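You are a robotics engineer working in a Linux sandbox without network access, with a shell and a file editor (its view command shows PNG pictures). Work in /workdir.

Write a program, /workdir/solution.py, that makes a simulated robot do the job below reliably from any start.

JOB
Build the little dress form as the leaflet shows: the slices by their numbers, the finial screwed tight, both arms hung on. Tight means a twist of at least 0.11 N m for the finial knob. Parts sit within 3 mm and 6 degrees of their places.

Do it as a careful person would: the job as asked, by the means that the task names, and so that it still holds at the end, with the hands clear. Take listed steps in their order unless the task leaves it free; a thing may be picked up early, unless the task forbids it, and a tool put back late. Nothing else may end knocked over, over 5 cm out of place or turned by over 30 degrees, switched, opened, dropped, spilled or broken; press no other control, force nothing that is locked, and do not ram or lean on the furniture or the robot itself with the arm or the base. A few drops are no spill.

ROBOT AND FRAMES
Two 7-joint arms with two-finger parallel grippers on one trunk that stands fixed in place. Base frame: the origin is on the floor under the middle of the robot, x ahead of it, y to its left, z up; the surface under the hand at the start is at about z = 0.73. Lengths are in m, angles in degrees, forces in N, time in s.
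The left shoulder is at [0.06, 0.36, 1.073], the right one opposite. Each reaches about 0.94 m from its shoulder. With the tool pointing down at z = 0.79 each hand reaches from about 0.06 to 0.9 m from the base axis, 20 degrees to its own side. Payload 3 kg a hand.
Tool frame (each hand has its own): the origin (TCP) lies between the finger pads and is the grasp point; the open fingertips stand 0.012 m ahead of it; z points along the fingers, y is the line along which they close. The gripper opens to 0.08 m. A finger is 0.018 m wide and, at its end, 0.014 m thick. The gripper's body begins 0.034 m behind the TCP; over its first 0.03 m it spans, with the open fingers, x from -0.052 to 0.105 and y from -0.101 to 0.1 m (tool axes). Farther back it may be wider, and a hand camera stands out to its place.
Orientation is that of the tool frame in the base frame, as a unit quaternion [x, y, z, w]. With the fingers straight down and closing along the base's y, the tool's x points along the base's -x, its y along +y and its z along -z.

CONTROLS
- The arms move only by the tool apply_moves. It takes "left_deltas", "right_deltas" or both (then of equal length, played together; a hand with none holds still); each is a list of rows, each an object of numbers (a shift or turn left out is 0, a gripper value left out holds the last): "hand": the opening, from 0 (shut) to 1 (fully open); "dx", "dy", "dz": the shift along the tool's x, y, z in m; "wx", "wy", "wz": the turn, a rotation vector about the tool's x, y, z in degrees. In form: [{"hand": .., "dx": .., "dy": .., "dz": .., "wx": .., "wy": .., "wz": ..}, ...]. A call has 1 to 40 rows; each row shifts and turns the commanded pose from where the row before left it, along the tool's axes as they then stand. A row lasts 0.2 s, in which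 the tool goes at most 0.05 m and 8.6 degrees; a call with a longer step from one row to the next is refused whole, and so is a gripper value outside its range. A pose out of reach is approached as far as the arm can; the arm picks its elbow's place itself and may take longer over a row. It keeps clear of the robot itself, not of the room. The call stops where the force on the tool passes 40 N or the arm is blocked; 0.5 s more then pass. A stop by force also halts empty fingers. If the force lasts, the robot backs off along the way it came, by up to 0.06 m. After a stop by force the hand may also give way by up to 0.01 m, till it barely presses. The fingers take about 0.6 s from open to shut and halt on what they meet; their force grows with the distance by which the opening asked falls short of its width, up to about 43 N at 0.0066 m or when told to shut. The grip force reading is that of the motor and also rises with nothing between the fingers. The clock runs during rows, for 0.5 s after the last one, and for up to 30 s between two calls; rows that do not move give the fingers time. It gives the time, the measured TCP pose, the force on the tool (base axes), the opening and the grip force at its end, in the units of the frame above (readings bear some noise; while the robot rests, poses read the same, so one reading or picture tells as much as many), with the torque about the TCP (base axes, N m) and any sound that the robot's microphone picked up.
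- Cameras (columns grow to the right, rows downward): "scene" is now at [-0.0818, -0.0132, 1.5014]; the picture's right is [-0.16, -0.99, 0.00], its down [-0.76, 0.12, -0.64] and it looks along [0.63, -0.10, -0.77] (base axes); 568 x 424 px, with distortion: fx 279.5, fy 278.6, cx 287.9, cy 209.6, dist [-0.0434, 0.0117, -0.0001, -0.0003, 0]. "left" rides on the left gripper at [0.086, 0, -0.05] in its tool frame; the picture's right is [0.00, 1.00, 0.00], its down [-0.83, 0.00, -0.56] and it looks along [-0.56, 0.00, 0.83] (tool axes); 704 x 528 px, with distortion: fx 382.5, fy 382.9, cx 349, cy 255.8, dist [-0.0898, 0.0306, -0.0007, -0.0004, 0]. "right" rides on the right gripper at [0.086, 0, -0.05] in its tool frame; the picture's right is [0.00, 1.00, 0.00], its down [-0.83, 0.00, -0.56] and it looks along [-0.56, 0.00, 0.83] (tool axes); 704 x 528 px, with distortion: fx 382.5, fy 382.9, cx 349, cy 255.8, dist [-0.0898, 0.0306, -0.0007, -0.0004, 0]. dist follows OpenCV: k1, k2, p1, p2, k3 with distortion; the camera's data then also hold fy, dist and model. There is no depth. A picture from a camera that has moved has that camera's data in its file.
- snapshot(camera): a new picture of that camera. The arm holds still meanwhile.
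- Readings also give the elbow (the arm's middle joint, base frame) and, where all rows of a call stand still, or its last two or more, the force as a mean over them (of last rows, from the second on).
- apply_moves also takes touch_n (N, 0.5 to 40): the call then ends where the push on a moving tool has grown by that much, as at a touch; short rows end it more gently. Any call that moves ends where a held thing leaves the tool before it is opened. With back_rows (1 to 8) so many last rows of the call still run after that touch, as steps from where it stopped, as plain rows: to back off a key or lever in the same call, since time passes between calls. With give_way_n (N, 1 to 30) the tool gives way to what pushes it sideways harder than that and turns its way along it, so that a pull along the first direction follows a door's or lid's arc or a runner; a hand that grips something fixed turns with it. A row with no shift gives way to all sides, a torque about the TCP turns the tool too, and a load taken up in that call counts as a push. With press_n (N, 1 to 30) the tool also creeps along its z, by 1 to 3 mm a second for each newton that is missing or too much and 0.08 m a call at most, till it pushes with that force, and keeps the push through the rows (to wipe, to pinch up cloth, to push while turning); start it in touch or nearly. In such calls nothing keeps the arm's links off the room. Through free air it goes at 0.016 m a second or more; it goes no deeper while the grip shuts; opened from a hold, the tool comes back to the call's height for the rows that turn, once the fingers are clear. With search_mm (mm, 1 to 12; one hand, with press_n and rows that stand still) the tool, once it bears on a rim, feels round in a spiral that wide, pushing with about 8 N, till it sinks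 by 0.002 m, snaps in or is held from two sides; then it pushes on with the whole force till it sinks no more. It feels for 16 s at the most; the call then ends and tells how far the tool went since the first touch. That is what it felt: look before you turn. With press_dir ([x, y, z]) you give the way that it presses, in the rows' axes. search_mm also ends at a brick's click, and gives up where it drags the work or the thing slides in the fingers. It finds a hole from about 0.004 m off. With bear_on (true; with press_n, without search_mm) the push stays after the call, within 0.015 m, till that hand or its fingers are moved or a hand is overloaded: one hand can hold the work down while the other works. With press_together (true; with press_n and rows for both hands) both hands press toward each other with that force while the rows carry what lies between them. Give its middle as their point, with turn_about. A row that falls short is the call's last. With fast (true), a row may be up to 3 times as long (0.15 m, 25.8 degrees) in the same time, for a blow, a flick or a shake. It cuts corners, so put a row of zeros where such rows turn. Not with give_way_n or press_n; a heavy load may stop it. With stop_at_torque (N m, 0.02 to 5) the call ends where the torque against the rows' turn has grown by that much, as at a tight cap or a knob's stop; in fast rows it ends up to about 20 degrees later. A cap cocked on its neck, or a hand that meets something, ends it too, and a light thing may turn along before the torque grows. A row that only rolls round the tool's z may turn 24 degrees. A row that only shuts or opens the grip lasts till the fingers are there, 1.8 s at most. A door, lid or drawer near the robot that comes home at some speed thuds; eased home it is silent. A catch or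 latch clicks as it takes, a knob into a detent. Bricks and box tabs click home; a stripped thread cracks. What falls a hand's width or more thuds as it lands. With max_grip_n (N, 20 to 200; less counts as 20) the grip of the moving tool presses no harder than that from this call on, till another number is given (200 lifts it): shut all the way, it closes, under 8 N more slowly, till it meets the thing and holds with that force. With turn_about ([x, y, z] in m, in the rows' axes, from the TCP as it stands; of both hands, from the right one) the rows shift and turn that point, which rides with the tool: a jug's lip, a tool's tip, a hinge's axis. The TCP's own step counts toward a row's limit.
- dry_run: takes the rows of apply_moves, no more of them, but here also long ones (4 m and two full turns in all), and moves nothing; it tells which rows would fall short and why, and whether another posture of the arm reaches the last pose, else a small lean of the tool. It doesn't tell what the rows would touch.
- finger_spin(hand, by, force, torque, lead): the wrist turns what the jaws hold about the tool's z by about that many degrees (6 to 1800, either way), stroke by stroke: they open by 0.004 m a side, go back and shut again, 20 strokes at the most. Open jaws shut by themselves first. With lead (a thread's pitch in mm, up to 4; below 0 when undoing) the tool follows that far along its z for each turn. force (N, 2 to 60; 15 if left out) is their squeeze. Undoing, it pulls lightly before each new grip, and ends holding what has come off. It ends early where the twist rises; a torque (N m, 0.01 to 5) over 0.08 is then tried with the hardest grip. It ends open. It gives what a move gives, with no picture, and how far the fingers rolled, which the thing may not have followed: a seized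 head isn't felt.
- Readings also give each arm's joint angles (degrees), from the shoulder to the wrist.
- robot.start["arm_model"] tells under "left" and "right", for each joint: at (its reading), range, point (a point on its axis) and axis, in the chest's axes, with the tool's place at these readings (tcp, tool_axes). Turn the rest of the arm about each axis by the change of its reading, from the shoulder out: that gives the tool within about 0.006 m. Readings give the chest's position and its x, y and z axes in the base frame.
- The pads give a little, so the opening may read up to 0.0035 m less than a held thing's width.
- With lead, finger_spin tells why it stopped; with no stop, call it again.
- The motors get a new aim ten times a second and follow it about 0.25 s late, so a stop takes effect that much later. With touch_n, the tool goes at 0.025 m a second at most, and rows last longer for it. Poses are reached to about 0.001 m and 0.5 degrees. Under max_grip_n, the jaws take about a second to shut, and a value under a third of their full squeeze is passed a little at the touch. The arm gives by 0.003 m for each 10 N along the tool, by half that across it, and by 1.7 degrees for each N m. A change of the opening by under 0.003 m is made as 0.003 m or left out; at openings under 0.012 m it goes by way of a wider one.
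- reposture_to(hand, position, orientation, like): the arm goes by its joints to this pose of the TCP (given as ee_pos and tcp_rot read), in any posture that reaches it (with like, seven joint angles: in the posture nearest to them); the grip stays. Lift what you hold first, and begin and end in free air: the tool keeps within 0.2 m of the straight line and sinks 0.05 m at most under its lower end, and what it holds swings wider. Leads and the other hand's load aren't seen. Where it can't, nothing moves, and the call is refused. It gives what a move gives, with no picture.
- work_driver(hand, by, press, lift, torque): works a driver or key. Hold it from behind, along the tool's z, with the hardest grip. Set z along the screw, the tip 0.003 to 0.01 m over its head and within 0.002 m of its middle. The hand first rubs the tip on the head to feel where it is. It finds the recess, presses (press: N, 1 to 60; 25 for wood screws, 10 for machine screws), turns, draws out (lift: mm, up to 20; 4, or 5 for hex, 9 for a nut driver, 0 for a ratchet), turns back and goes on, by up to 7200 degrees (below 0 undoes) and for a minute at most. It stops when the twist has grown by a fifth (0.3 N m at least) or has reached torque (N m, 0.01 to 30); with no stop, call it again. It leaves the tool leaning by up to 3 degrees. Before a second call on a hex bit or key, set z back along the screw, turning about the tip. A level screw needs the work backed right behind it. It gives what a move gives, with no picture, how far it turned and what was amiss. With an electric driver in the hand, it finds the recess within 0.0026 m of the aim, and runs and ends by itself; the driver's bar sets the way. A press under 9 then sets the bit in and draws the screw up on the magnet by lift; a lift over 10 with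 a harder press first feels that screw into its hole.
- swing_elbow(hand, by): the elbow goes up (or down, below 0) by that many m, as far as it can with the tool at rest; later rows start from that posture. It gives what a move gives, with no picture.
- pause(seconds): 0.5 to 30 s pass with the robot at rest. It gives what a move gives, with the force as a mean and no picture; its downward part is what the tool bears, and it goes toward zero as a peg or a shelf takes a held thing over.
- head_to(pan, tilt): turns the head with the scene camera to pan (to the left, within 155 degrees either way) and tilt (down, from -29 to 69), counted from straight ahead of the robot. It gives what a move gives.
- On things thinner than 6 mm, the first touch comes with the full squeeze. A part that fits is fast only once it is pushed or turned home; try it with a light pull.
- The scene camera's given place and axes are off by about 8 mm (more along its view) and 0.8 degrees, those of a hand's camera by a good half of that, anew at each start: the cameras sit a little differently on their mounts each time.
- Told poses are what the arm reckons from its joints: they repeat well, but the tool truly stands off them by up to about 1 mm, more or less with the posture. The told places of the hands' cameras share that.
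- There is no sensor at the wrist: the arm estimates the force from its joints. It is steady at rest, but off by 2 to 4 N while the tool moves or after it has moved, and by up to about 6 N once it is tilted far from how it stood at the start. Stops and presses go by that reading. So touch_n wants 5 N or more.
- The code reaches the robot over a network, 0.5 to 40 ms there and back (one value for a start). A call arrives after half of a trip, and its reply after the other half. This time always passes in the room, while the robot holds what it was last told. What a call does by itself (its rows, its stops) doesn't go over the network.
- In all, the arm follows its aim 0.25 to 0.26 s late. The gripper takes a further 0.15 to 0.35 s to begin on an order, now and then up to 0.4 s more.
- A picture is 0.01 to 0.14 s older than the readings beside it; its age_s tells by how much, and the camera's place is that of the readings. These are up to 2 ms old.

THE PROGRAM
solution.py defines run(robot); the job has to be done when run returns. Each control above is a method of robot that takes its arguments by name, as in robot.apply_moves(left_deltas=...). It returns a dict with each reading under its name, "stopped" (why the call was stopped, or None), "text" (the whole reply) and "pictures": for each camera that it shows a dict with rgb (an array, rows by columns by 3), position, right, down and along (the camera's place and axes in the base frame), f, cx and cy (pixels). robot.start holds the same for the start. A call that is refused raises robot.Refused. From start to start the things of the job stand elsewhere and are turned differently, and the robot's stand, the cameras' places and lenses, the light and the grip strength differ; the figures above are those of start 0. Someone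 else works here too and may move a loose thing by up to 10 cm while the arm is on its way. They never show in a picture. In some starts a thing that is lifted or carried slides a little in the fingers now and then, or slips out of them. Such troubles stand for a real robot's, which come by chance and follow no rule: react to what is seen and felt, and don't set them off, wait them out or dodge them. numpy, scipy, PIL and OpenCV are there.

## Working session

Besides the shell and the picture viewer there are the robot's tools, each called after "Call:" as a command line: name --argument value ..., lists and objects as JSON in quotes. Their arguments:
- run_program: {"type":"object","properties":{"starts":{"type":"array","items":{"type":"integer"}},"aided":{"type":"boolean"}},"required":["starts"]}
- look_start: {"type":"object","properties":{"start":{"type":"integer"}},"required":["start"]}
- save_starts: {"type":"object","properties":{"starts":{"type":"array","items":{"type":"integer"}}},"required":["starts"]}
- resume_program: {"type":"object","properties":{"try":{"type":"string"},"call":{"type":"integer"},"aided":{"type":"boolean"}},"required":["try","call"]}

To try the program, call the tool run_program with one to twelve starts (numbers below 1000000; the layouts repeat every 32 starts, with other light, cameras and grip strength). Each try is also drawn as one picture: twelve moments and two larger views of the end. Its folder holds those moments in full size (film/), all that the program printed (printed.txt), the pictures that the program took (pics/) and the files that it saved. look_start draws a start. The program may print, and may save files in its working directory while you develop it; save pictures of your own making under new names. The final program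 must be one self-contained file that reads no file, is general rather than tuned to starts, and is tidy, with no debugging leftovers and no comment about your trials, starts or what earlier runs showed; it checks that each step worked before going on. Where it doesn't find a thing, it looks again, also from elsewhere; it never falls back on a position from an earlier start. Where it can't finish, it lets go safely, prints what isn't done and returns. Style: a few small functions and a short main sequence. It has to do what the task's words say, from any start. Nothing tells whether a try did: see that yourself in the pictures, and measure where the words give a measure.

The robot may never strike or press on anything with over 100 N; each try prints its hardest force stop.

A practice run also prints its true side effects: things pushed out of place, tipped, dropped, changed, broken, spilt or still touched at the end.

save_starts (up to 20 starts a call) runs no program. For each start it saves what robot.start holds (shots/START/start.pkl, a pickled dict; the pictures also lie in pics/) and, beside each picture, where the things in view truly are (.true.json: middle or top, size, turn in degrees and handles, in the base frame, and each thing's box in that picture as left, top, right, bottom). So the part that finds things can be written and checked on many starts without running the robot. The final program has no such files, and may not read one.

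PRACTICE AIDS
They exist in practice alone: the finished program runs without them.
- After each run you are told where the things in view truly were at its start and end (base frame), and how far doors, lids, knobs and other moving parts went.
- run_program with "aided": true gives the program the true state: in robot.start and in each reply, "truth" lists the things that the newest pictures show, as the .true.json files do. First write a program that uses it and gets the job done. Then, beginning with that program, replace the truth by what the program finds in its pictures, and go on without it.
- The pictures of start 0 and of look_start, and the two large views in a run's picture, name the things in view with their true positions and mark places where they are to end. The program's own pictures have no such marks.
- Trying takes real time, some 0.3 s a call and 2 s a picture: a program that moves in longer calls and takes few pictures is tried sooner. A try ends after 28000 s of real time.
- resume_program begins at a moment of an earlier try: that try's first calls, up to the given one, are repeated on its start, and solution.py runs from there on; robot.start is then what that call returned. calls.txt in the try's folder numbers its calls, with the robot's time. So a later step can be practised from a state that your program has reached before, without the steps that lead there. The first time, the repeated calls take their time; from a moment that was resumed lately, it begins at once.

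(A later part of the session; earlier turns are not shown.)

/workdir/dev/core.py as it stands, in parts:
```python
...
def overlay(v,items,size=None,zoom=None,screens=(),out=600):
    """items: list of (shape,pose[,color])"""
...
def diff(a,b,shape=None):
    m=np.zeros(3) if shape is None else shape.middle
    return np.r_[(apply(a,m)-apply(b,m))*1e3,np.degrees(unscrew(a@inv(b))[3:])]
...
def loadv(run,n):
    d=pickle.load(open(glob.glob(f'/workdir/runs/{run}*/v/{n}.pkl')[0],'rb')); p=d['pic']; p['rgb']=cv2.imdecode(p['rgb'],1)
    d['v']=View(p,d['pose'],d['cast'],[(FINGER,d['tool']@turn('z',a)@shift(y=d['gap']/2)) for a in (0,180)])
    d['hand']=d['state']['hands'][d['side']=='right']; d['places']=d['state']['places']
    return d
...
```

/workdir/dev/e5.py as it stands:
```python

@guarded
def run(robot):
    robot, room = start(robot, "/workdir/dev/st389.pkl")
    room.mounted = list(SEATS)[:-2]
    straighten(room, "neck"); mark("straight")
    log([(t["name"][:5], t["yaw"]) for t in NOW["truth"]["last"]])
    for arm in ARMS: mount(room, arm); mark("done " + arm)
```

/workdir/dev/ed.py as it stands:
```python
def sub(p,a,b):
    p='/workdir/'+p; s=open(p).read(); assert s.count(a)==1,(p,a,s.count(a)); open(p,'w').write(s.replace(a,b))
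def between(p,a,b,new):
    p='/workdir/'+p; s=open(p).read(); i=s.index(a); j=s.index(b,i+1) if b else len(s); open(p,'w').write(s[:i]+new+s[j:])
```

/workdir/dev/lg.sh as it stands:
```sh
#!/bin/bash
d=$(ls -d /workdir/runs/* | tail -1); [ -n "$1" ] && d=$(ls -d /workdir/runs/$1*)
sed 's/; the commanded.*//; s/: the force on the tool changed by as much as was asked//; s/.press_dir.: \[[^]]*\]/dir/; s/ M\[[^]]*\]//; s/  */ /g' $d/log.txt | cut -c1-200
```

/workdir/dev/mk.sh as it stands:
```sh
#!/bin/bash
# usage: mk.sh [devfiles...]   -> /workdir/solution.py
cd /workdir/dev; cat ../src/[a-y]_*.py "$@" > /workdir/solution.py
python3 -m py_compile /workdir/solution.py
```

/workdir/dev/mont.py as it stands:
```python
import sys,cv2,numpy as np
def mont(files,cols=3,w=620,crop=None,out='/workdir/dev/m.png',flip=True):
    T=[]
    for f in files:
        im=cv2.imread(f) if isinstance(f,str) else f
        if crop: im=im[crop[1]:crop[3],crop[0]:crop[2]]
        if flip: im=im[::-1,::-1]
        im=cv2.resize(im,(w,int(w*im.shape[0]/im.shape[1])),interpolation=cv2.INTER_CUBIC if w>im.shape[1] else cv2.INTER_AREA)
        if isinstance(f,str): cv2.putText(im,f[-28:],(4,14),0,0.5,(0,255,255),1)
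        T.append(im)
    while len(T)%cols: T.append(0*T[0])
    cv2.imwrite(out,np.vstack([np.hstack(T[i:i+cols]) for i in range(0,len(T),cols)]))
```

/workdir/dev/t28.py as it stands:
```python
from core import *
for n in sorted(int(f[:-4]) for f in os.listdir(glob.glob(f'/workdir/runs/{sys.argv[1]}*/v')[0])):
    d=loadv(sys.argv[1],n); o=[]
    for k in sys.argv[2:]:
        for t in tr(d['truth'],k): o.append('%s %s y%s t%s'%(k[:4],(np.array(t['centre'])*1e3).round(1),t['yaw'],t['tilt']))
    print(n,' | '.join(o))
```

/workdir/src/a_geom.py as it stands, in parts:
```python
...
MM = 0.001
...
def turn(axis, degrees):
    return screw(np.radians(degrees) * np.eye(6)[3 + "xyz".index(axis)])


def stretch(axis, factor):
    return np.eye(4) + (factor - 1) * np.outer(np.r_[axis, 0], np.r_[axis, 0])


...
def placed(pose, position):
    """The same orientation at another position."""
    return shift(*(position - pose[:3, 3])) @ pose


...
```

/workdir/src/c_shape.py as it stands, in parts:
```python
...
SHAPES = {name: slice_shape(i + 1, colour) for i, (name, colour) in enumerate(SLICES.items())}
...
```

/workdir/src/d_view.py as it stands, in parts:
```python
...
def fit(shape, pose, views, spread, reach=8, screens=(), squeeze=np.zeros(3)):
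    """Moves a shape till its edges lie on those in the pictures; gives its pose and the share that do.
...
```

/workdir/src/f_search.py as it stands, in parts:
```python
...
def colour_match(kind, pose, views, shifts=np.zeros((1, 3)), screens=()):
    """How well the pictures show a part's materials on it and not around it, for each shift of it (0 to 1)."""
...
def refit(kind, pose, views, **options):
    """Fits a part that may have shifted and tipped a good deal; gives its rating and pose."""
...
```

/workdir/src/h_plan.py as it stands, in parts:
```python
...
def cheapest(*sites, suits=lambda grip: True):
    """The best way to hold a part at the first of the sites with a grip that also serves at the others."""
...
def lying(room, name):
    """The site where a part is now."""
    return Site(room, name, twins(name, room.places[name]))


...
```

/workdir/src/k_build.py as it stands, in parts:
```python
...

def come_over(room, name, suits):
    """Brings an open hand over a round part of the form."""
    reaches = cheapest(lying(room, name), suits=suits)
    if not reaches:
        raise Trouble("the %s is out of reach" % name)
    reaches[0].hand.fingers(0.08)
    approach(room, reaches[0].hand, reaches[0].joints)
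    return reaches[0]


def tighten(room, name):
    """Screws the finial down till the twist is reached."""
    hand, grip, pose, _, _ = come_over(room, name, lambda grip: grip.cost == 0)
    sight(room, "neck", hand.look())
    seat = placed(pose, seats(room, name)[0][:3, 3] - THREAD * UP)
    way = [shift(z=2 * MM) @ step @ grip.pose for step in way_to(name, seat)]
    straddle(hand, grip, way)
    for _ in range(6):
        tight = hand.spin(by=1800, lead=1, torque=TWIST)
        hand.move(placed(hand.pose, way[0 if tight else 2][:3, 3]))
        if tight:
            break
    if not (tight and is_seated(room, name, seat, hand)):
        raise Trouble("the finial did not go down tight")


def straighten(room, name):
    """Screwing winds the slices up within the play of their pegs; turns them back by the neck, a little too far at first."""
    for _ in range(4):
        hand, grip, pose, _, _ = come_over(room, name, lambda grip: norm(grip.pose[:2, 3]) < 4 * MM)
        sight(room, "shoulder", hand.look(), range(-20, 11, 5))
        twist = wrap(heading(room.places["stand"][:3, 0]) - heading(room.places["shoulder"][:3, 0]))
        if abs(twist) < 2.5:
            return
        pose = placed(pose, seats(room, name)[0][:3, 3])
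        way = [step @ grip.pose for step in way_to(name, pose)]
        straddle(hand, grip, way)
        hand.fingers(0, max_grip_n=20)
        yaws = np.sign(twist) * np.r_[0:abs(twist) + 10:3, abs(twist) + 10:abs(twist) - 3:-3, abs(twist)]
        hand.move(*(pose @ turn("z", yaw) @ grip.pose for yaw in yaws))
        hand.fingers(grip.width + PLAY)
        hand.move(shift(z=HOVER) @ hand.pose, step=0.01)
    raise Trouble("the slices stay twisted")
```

Call:
resume_program --try "022_start0" --call 389 --aided true

```text
start 0: the program ran to its end; ended at 773 s after 10 calls; force stops 0; side effects: none; picture: runs/023_start0/film.png
truly, at the start (base frame, m): dress form stand middle [0.596, -0.096, 0.78], turned 40.0 degrees; hem slice middle [0.623, -0.276, 0.753], turned -39.0 degrees; hip slice middle [0.463, 0.282, 0.753], turned 21.0 degrees; belly slice middle [0.55, -0.446, 0.753], turned 95.0 degrees; waist slice middle [0.712, 0.051, 0.753], turned 111.0 degrees; midriff slice middle [0.505, -0.322, 0.753], turned -78.0 degrees; rib slice middle [0.697, 0.18, 0.753], turned 104.0 degrees; bust slice middle [0.554, 0.1, 0.753], turned 158.0 degrees; shoulder slice middle [0.434, -0.504, 0.754], turned 157.0 degrees; form neck middle [0.442, -0.236, 0.759], turned 100.0 degrees; neck disc middle [0.46, -0.11, 0.749], turned -90.0 degrees; form arm middle [0.675, -0.515, 0.797], turned -90.0 degrees; form arm middle [0.675, -0.415, 0.797], turned 90.0 degrees; finial knob middle [0.382, -0.011, 0.741], turned -176.0 degrees; dress form leaflet middle [0.895, -0.084, 0.863], turned -88.0 degrees; green work board middle [0.575, -0.11, 0.782], turned -90.0 degrees
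truly, at the end (base frame, m): dress form stand middle [0.596, -0.096, 0.78], turned 40.0 degrees; hem slice middle [0.595, -0.095, 0.828], turned 38.0 degrees; hip slice middle [0.595, -0.095, 0.848], turned 36.0 degrees; belly slice middle [0.595, -0.096, 0.868], turned 34.0 degrees; waist slice middle [0.595, -0.097, 0.888], turned 32.0 degrees; midriff slice middle [0.596, -0.099, 0.907], turned 30.0 degrees; rib slice middle [0.597, -0.1, 0.927], turned 28.0 degrees; bust slice middle [0.597, -0.1, 0.947], turned 27.0 degrees; shoulder slice middle [0.595, -0.097, 0.968], turned 25.0 degrees; form neck middle [0.595, -0.096, 0.993], turned 110.0 degrees; neck disc middle [0.595, -0.097, 1.002], turned -116.0 degrees; form arm middle [0.675, -0.514, 0.797], turned -90.0 degrees; form arm middle [0.675, -0.415, 0.797], turned 90.0 degrees; finial knob middle [0.595, -0.096, 1.019], turned 51.0 degrees; green work board middle [0.575, -0.11, 0.782], turned -90.0 degrees; dress form leaflet middle [0.895, -0.084, 0.863], turned -88.0 degrees
EXC Trouble('the shoulder is not seen on the form') call 399
```

```bash
cd /workdir/dev; ./lg.sh | grep '^\[' | head -20; cat > t29.py <<'E'
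from core import *
d=loadv('023',399); v=d['v']; P=d['places']; oth=[(SHAPES[k],p) for k,p in P.items() if k!='shoulder']
ims=[]
for y in (-15,):
    pose=P['shoulder']@turn('z',y); q,e=fit(SHAPES['shoulder'],pose,[v],(2,2,1,.1,.1,2),12,oth)
    print(e,colour_match('shoulder',q,[v],screens=[(SHAPES['shoulder'],q),*oth]),diff(q,P['shoulder']))
    ims+=[overlay(v,[(SHAPES['shoulder'],q)],out=700,screens=oth),np.ascontiguousarray(v.rgb[...,::-1]).astype(np.uint8)]
mont(ims,2,700,flip=False)
E
python3 t29.py
```

```text
[392] travel l [ -4. -42. 0. 130. 0. 92. -4.] dq 0.4 t 757
[397] travel r [ 116. 58. -86. 129. 0. 27. -101.] dq 3.3 t 772
[399] judge shoulder 0.01 [-0.97 1.35 0.08 0. -0. -0.53] T [-0.3 3.5 0. ] yaw -96.8 tilt 0.0/0
[399] judge shoulder 0.01 [-0.06 1.56 0.25 -0. 0. 0.25] T [0.6 3.7 0.2] yaw -91.0 tilt 0.0/0
[399] judge shoulder 0.01 [-0.5 1.57 0.29 -0. 0. -0.65] T [0.2 3.6 0.2] yaw -86.9 tilt 0.0/0
[399] judge shoulder 0.01 [-1.05 0.22 -0.24 -0. 0. 0.57] T [-0.3 2.2 -0.3] yaw -80.7 tilt 0.0/0
[399] judge shoulder 0.01 [-0.17 0.41 -0.31 -0. 0. 1.62] T [ 0.6 2.4 -0.4] yaw -74.7 tilt 0.0/0
[399] judge shoulder 0.02 [ 0.67 -0.32 -0.17 -0. 0. -1.31] T [ 1.5 1.6 -0.2] yaw -72.6 tilt 0.0/0
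[399] judge shoulder 0.02 [ 0.83 -0.53 -0.25 -0.01 0. 0.53] T [ 1.6 1.4 -0.3] yaw -65.7 tilt 0.0/0
[399] Traceback (most recent call last):
0.22909823 [0.05] [ -0.06   1.56   0.25  -0.     0.   -14.75]Traceback (most recent call last):
  File "/workdir/dev/t29.py", line 8, in <module>
    mont(ims,2,700,flip=False)
    ~~~~^^^^^^^^^^^^^^^^^^^^^^
  File "/workdir/dev/mont.py", line 12, in mont
    cv2.imwrite(out,np.vstack([np.hstack(T[i:i+cols]) for i in range(0,len(T),cols)]))
                               ~~~~~~~~~^^^^^^^^^^^^^
    return _nx.concatenate(arrs, 1, dtype=dtype, casting=casting)
           ~~~~~~~~~~~~~~~^^^^^^^^^^^^^^^^^^^^^^^^^^^^^^^^^^^^^^^
ValueError: all the input array dimensions except for the concatenation axis must match exactly, but along dimension 0, the array at index 0 has size 700 and the array at index 1 has size 525
```

View /workdir/dev/m.png

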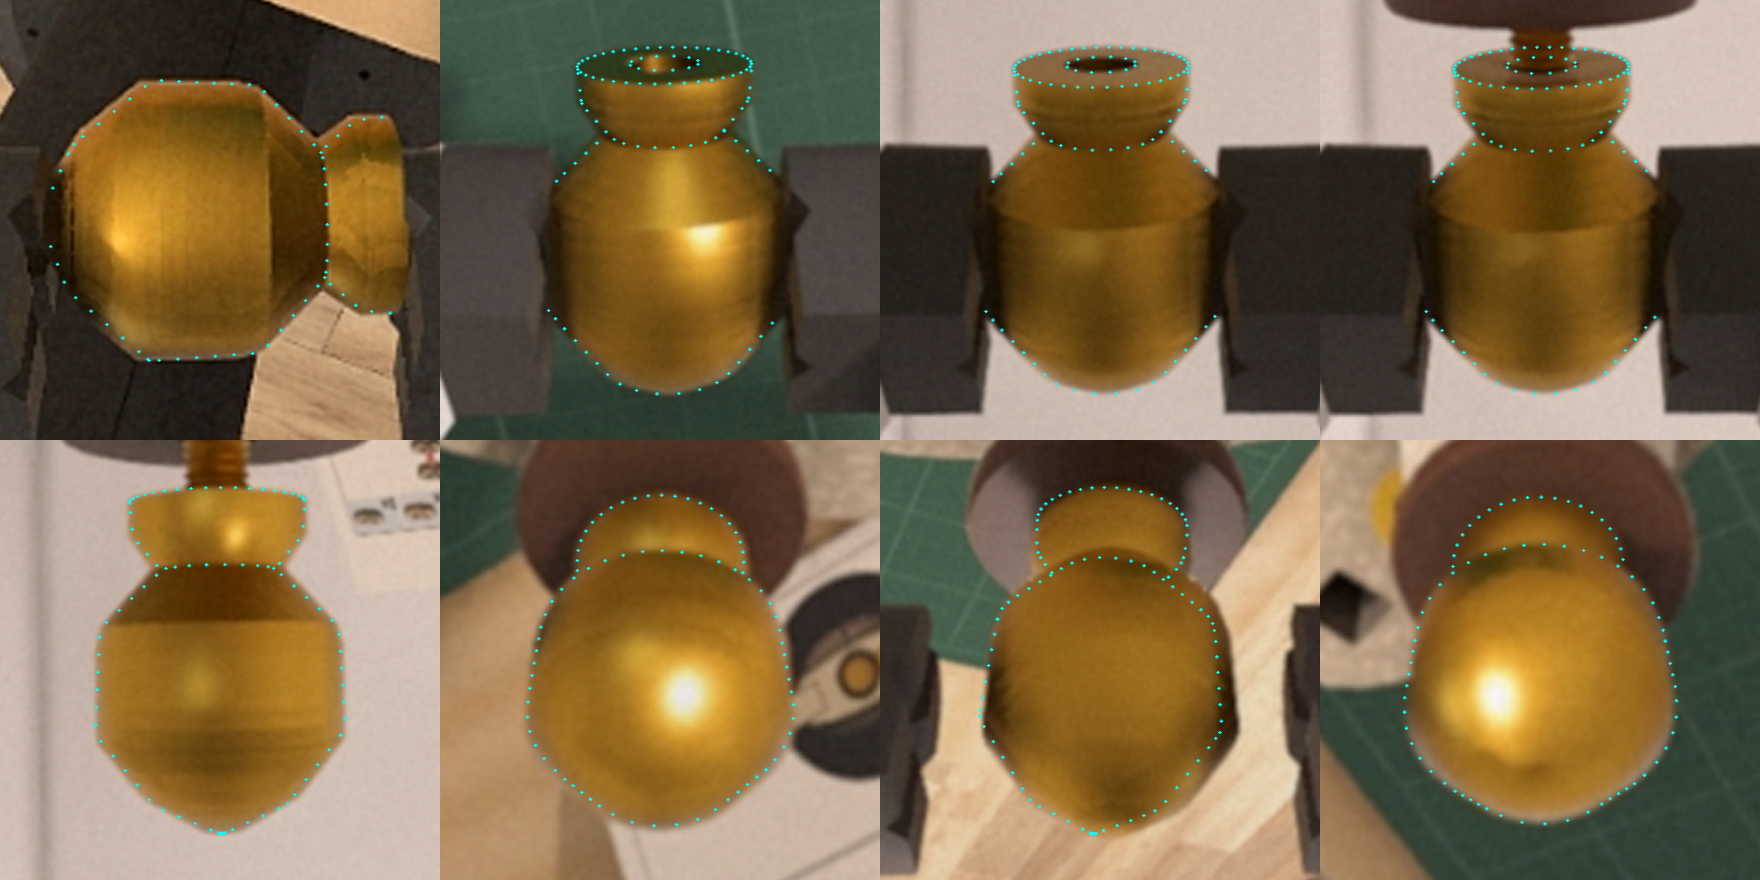

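```bash
cd /workdir/dev; cat > /tmp/e.py <<'E'
import sys; sys.path.insert(0,'/workdir/dev')
from ed import *
sub('src/k_build.py','come_over(room, name, lambda grip: norm(grip.pose[:2, 3]) < 4 * MM)','come_over(room, name)')
sub('src/k_build.py','def come_over(room, name, suits):','def come_over(room, name, **options):')
sub('src/k_build.py','cheapest(lying(room, name), suits=suits)','cheapest(lying(room, name), **options)')
sub('src/k_build.py','come_over(room, name, lambda grip: grip.cost == 0)','come_over(room, name, suits=lambda grip: grip.cost == 0)')
sub('dev/e5.py','''    straighten(''','''    for n in room.mounted[:9]: room.places[n] = placed(turn("z", 40), room.places[n][:3, 3])
    straighten(''')
E
python3 /tmp/e.py; ./mk.sh z_dev.py e5.py
```

```text
(no output)
```

Call:
resume_program --try "022_start0" --call 389 --aided true

```text
start 0: the program ran to its end; ended at 863 s after 56 calls; force stops 0; side effects: none; picture: runs/024_start0/film.png
truly, at the start (base frame, m): dress form stand middle [0.596, -0.096, 0.78], turned 40.0 degrees; hem slice middle [0.623, -0.276, 0.753], turned -39.0 degrees; hip slice middle [0.463, 0.282, 0.753], turned 21.0 degrees; belly slice middle [0.55, -0.446, 0.753], turned 95.0 degrees; waist slice middle [0.712, 0.051, 0.753], turned 111.0 degrees; midriff slice middle [0.505, -0.322, 0.753], turned -78.0 degrees; rib slice middle [0.697, 0.18, 0.753], turned 104.0 degrees; bust slice middle [0.554, 0.1, 0.753], turned 158.0 degrees; shoulder slice middle [0.434, -0.504, 0.754], turned 157.0 degrees; form neck middle [0.442, -0.236, 0.759], turned 100.0 degrees; neck disc middle [0.46, -0.11, 0.749], turned -90.0 degrees; form arm middle [0.675, -0.515, 0.797], turned -90.0 degrees;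 form arm middle [0.675, -0.415, 0.797], turned 90.0 degrees; finial knob middle [0.382, -0.011, 0.741], turned -176.0 degrees; dress form leaflet middle [0.895, -0.084, 0.863], turned -88.0 degrees; green work board middle [0.575, -0.11, 0.782], turned -90.0 degrees
truly, at the end (base frame, m): dress form stand middle [0.596, -0.096, 0.78], turned 40.0 degrees; hem slice middle [0.595, -0.095, 0.828], turned 38.0 degrees; hip slice middle [0.594, -0.095, 0.848], turned 37.0 degrees; belly slice middle [0.594, -0.096, 0.868], turned 36.0 degrees; waist slice middle [0.595, -0.097, 0.888], turned 36.0 degrees; midriff slice middle [0.596, -0.099, 0.908], turned 37.0 degrees; rib slice middle [0.597, -0.1, 0.927], turned 38.0 degrees; bust slice middle [0.597, -0.1, 0.947], turned 39.0 degrees; shoulder slice middle [0.595, -0.097, 0.968], turned 39.0 degrees; form neck middle [0.595, -0.097, 0.993], turned 128.0 degrees; neck disc middle [0.595, -0.097, 1.002], turned -99.0 degrees; form arm middle [0.675, -0.514, 0.797], turned -90.0 degrees; form arm middle [0.633, -0.066, 0.936], turned 39.0 degrees; finial knob middle [0.595, -0.097, 1.019], turned 68.0 degrees; green work board middle [0.575, -0.11, 0.782], turned -90.0 degrees; dress form leaflet middle [0.895, -0.084, 0.863], turned -88.0 degrees
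EXC Trouble('the first arm did not go into its place') call 445
```

```bash
cd /workdir/dev; ./lg.sh | head -120
```

```text
[392] travel l [ 28. 42. 1. 66. 40. 92. -118.] dq 3.8 t 755
[394] judge shoulder 0.45 [-1.25 -1.68 0.01 0.04 0. 4.49] T [ 0.1 0.2 -0.1] yaw -0.5 tilt 0.0/0
[394] judge shoulder 0.46 [-1.23 -1.69 0.06 0.05 0. -0.4 ] T [ 0.1 0.2 -0. ] yaw -0.4 tilt 0.0/0
[394] judge shoulder 0.15 [ 0.22 0.06 1.29 -0.01 -0.01 -1.13] T [1.6 1.9 1.2] yaw 3.9 tilt 0.0/0
[394] judge shoulder 0.04 [-0.26 -0.93 -0.16 -0.01 -0. -0.22] T [ 1.2 1. -0.2] yaw 9.8 tilt 0.0/0
[394] judge shoulder 0.02 [-0.96 -0.99 -0.71 -0. -0. -1.19] T [ 0.5 0.9 -0.8] yaw 13.8 tilt 0.0/0
[394] judge shoulder 0.01 [-0.44 -0.15 -0.63 -0. 0. 0.48] T [ 1.1 1.8 -0.7] yaw 20.5 tilt 0.0/0
[394] judge shoulder 0.01 [ 0.75 -0.36 0.1 -0. -0. 1.93] T [2.3 1.6 0. ] yaw 26.9 tilt 0.0/0
[395] fingers 44 {} F[1.5 0.7 1.5] gap 45.8/0
[396] move l {} err [ 0.18 0.13 -0. -0.04 -0.15 0.12] F[ 2.4 -0.4 1.4] gap 43.0/0
[397] move l {'touch_n': 8} err [-0.42 0.83 0.1 -0.04 -0.15 0.12] F[ 1.6 0.1 -0.1] gap 43.0/0
[398] fingers 0 {'max_grip_n': 20} F[ 2.1 -1.1 0.4] gap 28.3/17
[399] move l {} err [-0.13 0.49 0.1 0.18 0.1 -0.12] F[ 1.2 -1. -0.9] gap 28.1/20
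[400] fingers 44 {} F[ 1.5 -1.1 -0.8] gap 43.9/0
[401] move l {} err [-0.5 0.6 -0.9 -0. 0. 0. ] F[ 2.2 -0.2 -0.4] gap 43.9/0
[404] travel l [ 28. 42. 1. 66. 40. 92. -118.] dq 3.6 t 776
[406] judge shoulder 0.03 [-0.6 -1.13 -0.6 -0. 0. 0.3 ] T [-0.7 -2. -0.6] yaw -34.1 tilt 0.0/0
[406] judge shoulder 0.04 [-0.2 -0.66 -0.21 0. 0. 0.05] T [-0.2 -1.5 -0.2] yaw -29.3 tilt 0.0/0
[406] judge shoulder 0.03 [-0.01 -0.32 -0.31 0. 0. -0.03] T [ 0. -1.2 -0.3] yaw -24.4 tilt 0.0/0
[406] judge shoulder 0.03 [ 0.21 1.23 0.22 0. -0. -0.31] T [0.3 0.4 0.2] yaw -19.7 tilt 0.0/0
[406] judge shoulder 0.04 [-0.69 1.9 0.5 0.01 -0. -1.29] T [-0.6 1.1 0.5] yaw -15.7 tilt 0.0/0
[406] judge shoulder 0.12 [-0.85 2.53 0.58 0.01 0. -1.37] T [-0.7 1.7 0.6] yaw -10.8 tilt 0.0/0
[406] judge shoulder 0.39 [-0.32 0.45 -0.02 0.01 -0.02 3.84] T [-0.1 -0.3 -0. ] yaw -0.6 tilt 0.0/0
[406] MARK straight real 55
[406] [('dress', 40.0), ('hem s', 39.0), ('hip s', 37.0), ('belly', 36.0), ('waist', 36.0), ('midri', 37.0), ('rib s', 38.0), ('bust ', 40.0), ('shoul', 39.0), ('form ', 127.0), ('neck ', -100.0), ('f
[406] TAKE first arm right w22 tilt -22 cost 0.98
[409] travel l [ -4. -42. 0. 130. 0. 92. -4.] dq 0.2 t 784
[411] travel r [ 41. 34. -41. 112. 0. 43. 95.] dq 0.5 t 788
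[413] judge first arm 0.75 [ 0.59 -1.24 -0.62 -1.71 0.04 -0.04] T [ 0.3 -0.7 -0.9] yaw 0.0 tilt 3.7/3
[414] fingers 36 {} F[2.6 0.7 0.9] gap 37.9/0
[415] move r {} err [ 0.33 -0.3 0.13 0.19 -0.02 -0.06] F[ 2.5 0.7 -0.1] gap 34.8/0
[416] move r {'touch_n': 8} err [-0.18 0.05 0.22 0.2 -0. 0.02] F[ 1.4 0.2 -0.9] gap 34.8/0
[417] fingers 0 {'max_grip_n': 30} F[ 1.5 0.6 -1. ] gap 16.8/25
[418] move r {} err [-0.07 -0.3 0.03 0.19 -0.18 -0.02] F[ 2.5 1.3 -0.2] gap 16.8/25
[420] refit first arm 0.72 s 0.845 [ 0.26 0.78 -0.16 1.31 -0.09 0.45] T [ 0.6 -0.6 -1.2] yaw 0.5 tilt 2.4/2
[420] hold [-0.32 0.18 0.3 -0.25 1.11 -0.36]
[423] travel r [ 26. 42. 5. 61. -6. 97. -188.] dq 2.9 t 809
[425] refit first arm 0.56 s 0.840 [ 0.35 0.26 -0.06 -0.21 0.53 -0.05] T [-0.1 0.4 -1.1] yaw -0.5 tilt 0.5/2
[425] hold [ 0.09 0.22 0.22 -0.17 0.83 -0.36]
[425] judge shoulder 0.57 [ 0.45 -0.25 0.29 0.01 0. 0.46] T [ 0.3 -0.6 0.3] yaw -0.1 tilt 0.0/0
[426] move r {} err [-0.19 -0.33 0.45 0.03 -0.19 0.22] F[3.8 0.3 1.3] gap 16.8/25
[428] refit first arm 0.51 s 0.833 [ 0.88 0.67 0.04 -0.07 0.35 -0.26] T [ 0.6 0.3 -0.5] yaw -0.2 tilt 0.2/1
[428] hold [ 1.34 0.35 -0.26 0.08 0.51 -0.17]
[429] move r {} err [-0.17 0.61 0.45 -0.05 0.16 -0.04] F[ 3.7 -0.5 0.8] gap 16.8/26
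[430] apply_moves stopped in row 7 (right hand)
[430] move r {'touch_n': 6} err [ 0.73 0.71 14.95 -0.05 0.16 -0.04] F[4.5 1.6 0.3] gap 16.8/25
[431] apply_moves the right tool went since the first touch: [0.0018, 0.0004, -0.0064]
[431] move r {'press_n': 10, 'search_mm': 2, dir} err [ 0. 0. 0. -0. 0. -0.] F[2.9 0.9 4. ] gap 16.8/26
[432] fingers 36 {} F[2.9 0. 0.4] gap 35.8/0
[433] move r {} err [-0.02 -0.78 -1.25 0.41 0.08 0.23] F[ 1.5 -0.4 -0.1] gap 35.8/0
[436] refit first arm 0.34 s 1.000 [ 3.19 0.86 2.73 4.11 -7.63 1.73] T [5. 2.8 2.3] yaw 1.8 tilt 8.7/3
[438] travel r [ 35. 14. 1. 106. -19. 58. 88.] dq 0.5 t 852
[440] refit first arm 0.50 s 1.000 [-1.36 -1.74 -0.05 -2.08 2.38 0.43] T [ 0.4 0.2 -0.4] yaw 0.3 tilt 3.2/3
[443] travel r [ 15. 22. 4. 93. 15. 69. -109.] dq 0.5 t 862
[445] refit first arm 0.52 s 1.000 [-1.6 -1.84 -0.08 -1.9 2.33 0.5 ] T [ 0.2 0.1 -0.5] yaw 0.4 tilt 3.0/3
[445] SEATED first arm False
[445] Traceback (most recent call last):
 File "solution.py", line 1492, in g
 try: f(robot)
 ~^^^^^^^
 File "solution.py", line 1505, in run
 for arm in ARMS: mount(room, arm); mark("done " + arm)
 ~~~~~^^^^^^^^^^^
 File "solution.py", line 1365, in mount
 raise Trouble("the %s did not go into its place" % name)
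<run_path>.Trouble: the first arm did not go into its place
```

```bash
cd /workdir/dev; cat > t29.py <<'E'
from core import *
ims=[]
for n in (413,420,425,428,436,440):
    d=loadv('024',n); v=d['v']; h=d['hand']; nm='first arm'
    if h['load']:
        P=d['tool']@stretch((0,1,0),(d['gap']+MM)/.022)@h['hold']; r,P=refit(nm,P,[v],squeeze=d['tool'][:3,1])
    else: r,P=refit(nm,d['places'][nm],[v])
    im=overlay(v,[(SHAPES[nm],P)],out=600); ims.append(im)
mont(ims,3,600,flip=False)
E
python3 t29.py; python3 t28.py 024 arm shoulder
```

```text
394 arm [ 675. -514.  797.] y-90.0 t3 | arm [ 675. -415.  797.] y90.0 t3 | shou [595. -97. 968.] y25.0 t0
406 arm [ 675. -514.  797.] y-90.0 t3 | arm [ 675. -415.  797.] y90.0 t3 | shou [595. -96. 968.] y39.0 t0
413 arm [ 675. -514.  797.] y-90.0 t3 | arm [ 675. -415.  797.] y90.0 t3 | shou [595. -96. 968.] y39.0 t0
420 arm [ 675. -514.  797.] y-90.0 t3 | arm [ 675. -390.  840.] y90.0 t2 | shou [595. -96. 968.] y39.0 t0
425 arm [ 675. -514.  797.] y-90.0 t3 | arm [655. -49. 981.] y39.0 t2 | shou [595. -96. 968.] y39.0 t0
428 arm [ 675. -514.  797.] y-90.0 t3 | arm [635. -64. 959.] y39.0 t1 | shou [595. -96. 968.] y39.0 t0
436 arm [ 675. -514.  797.] y-90.0 t3 | arm [633. -66. 936.] y39.0 t3 | shou [595. -97. 968.] y39.0 t0
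440 arm [ 675. -514.  797.] y-90.0 t3 | arm [633. -66. 936.] y39.0 t3 | shou [595. -97. 968.] y39.0 t0
445 arm [ 675. -514.  797.] y-90.0 t3 | arm [633. -66. 936.] y39.0 t3 | shou [595. -97. 968.] y39.0 t0
```

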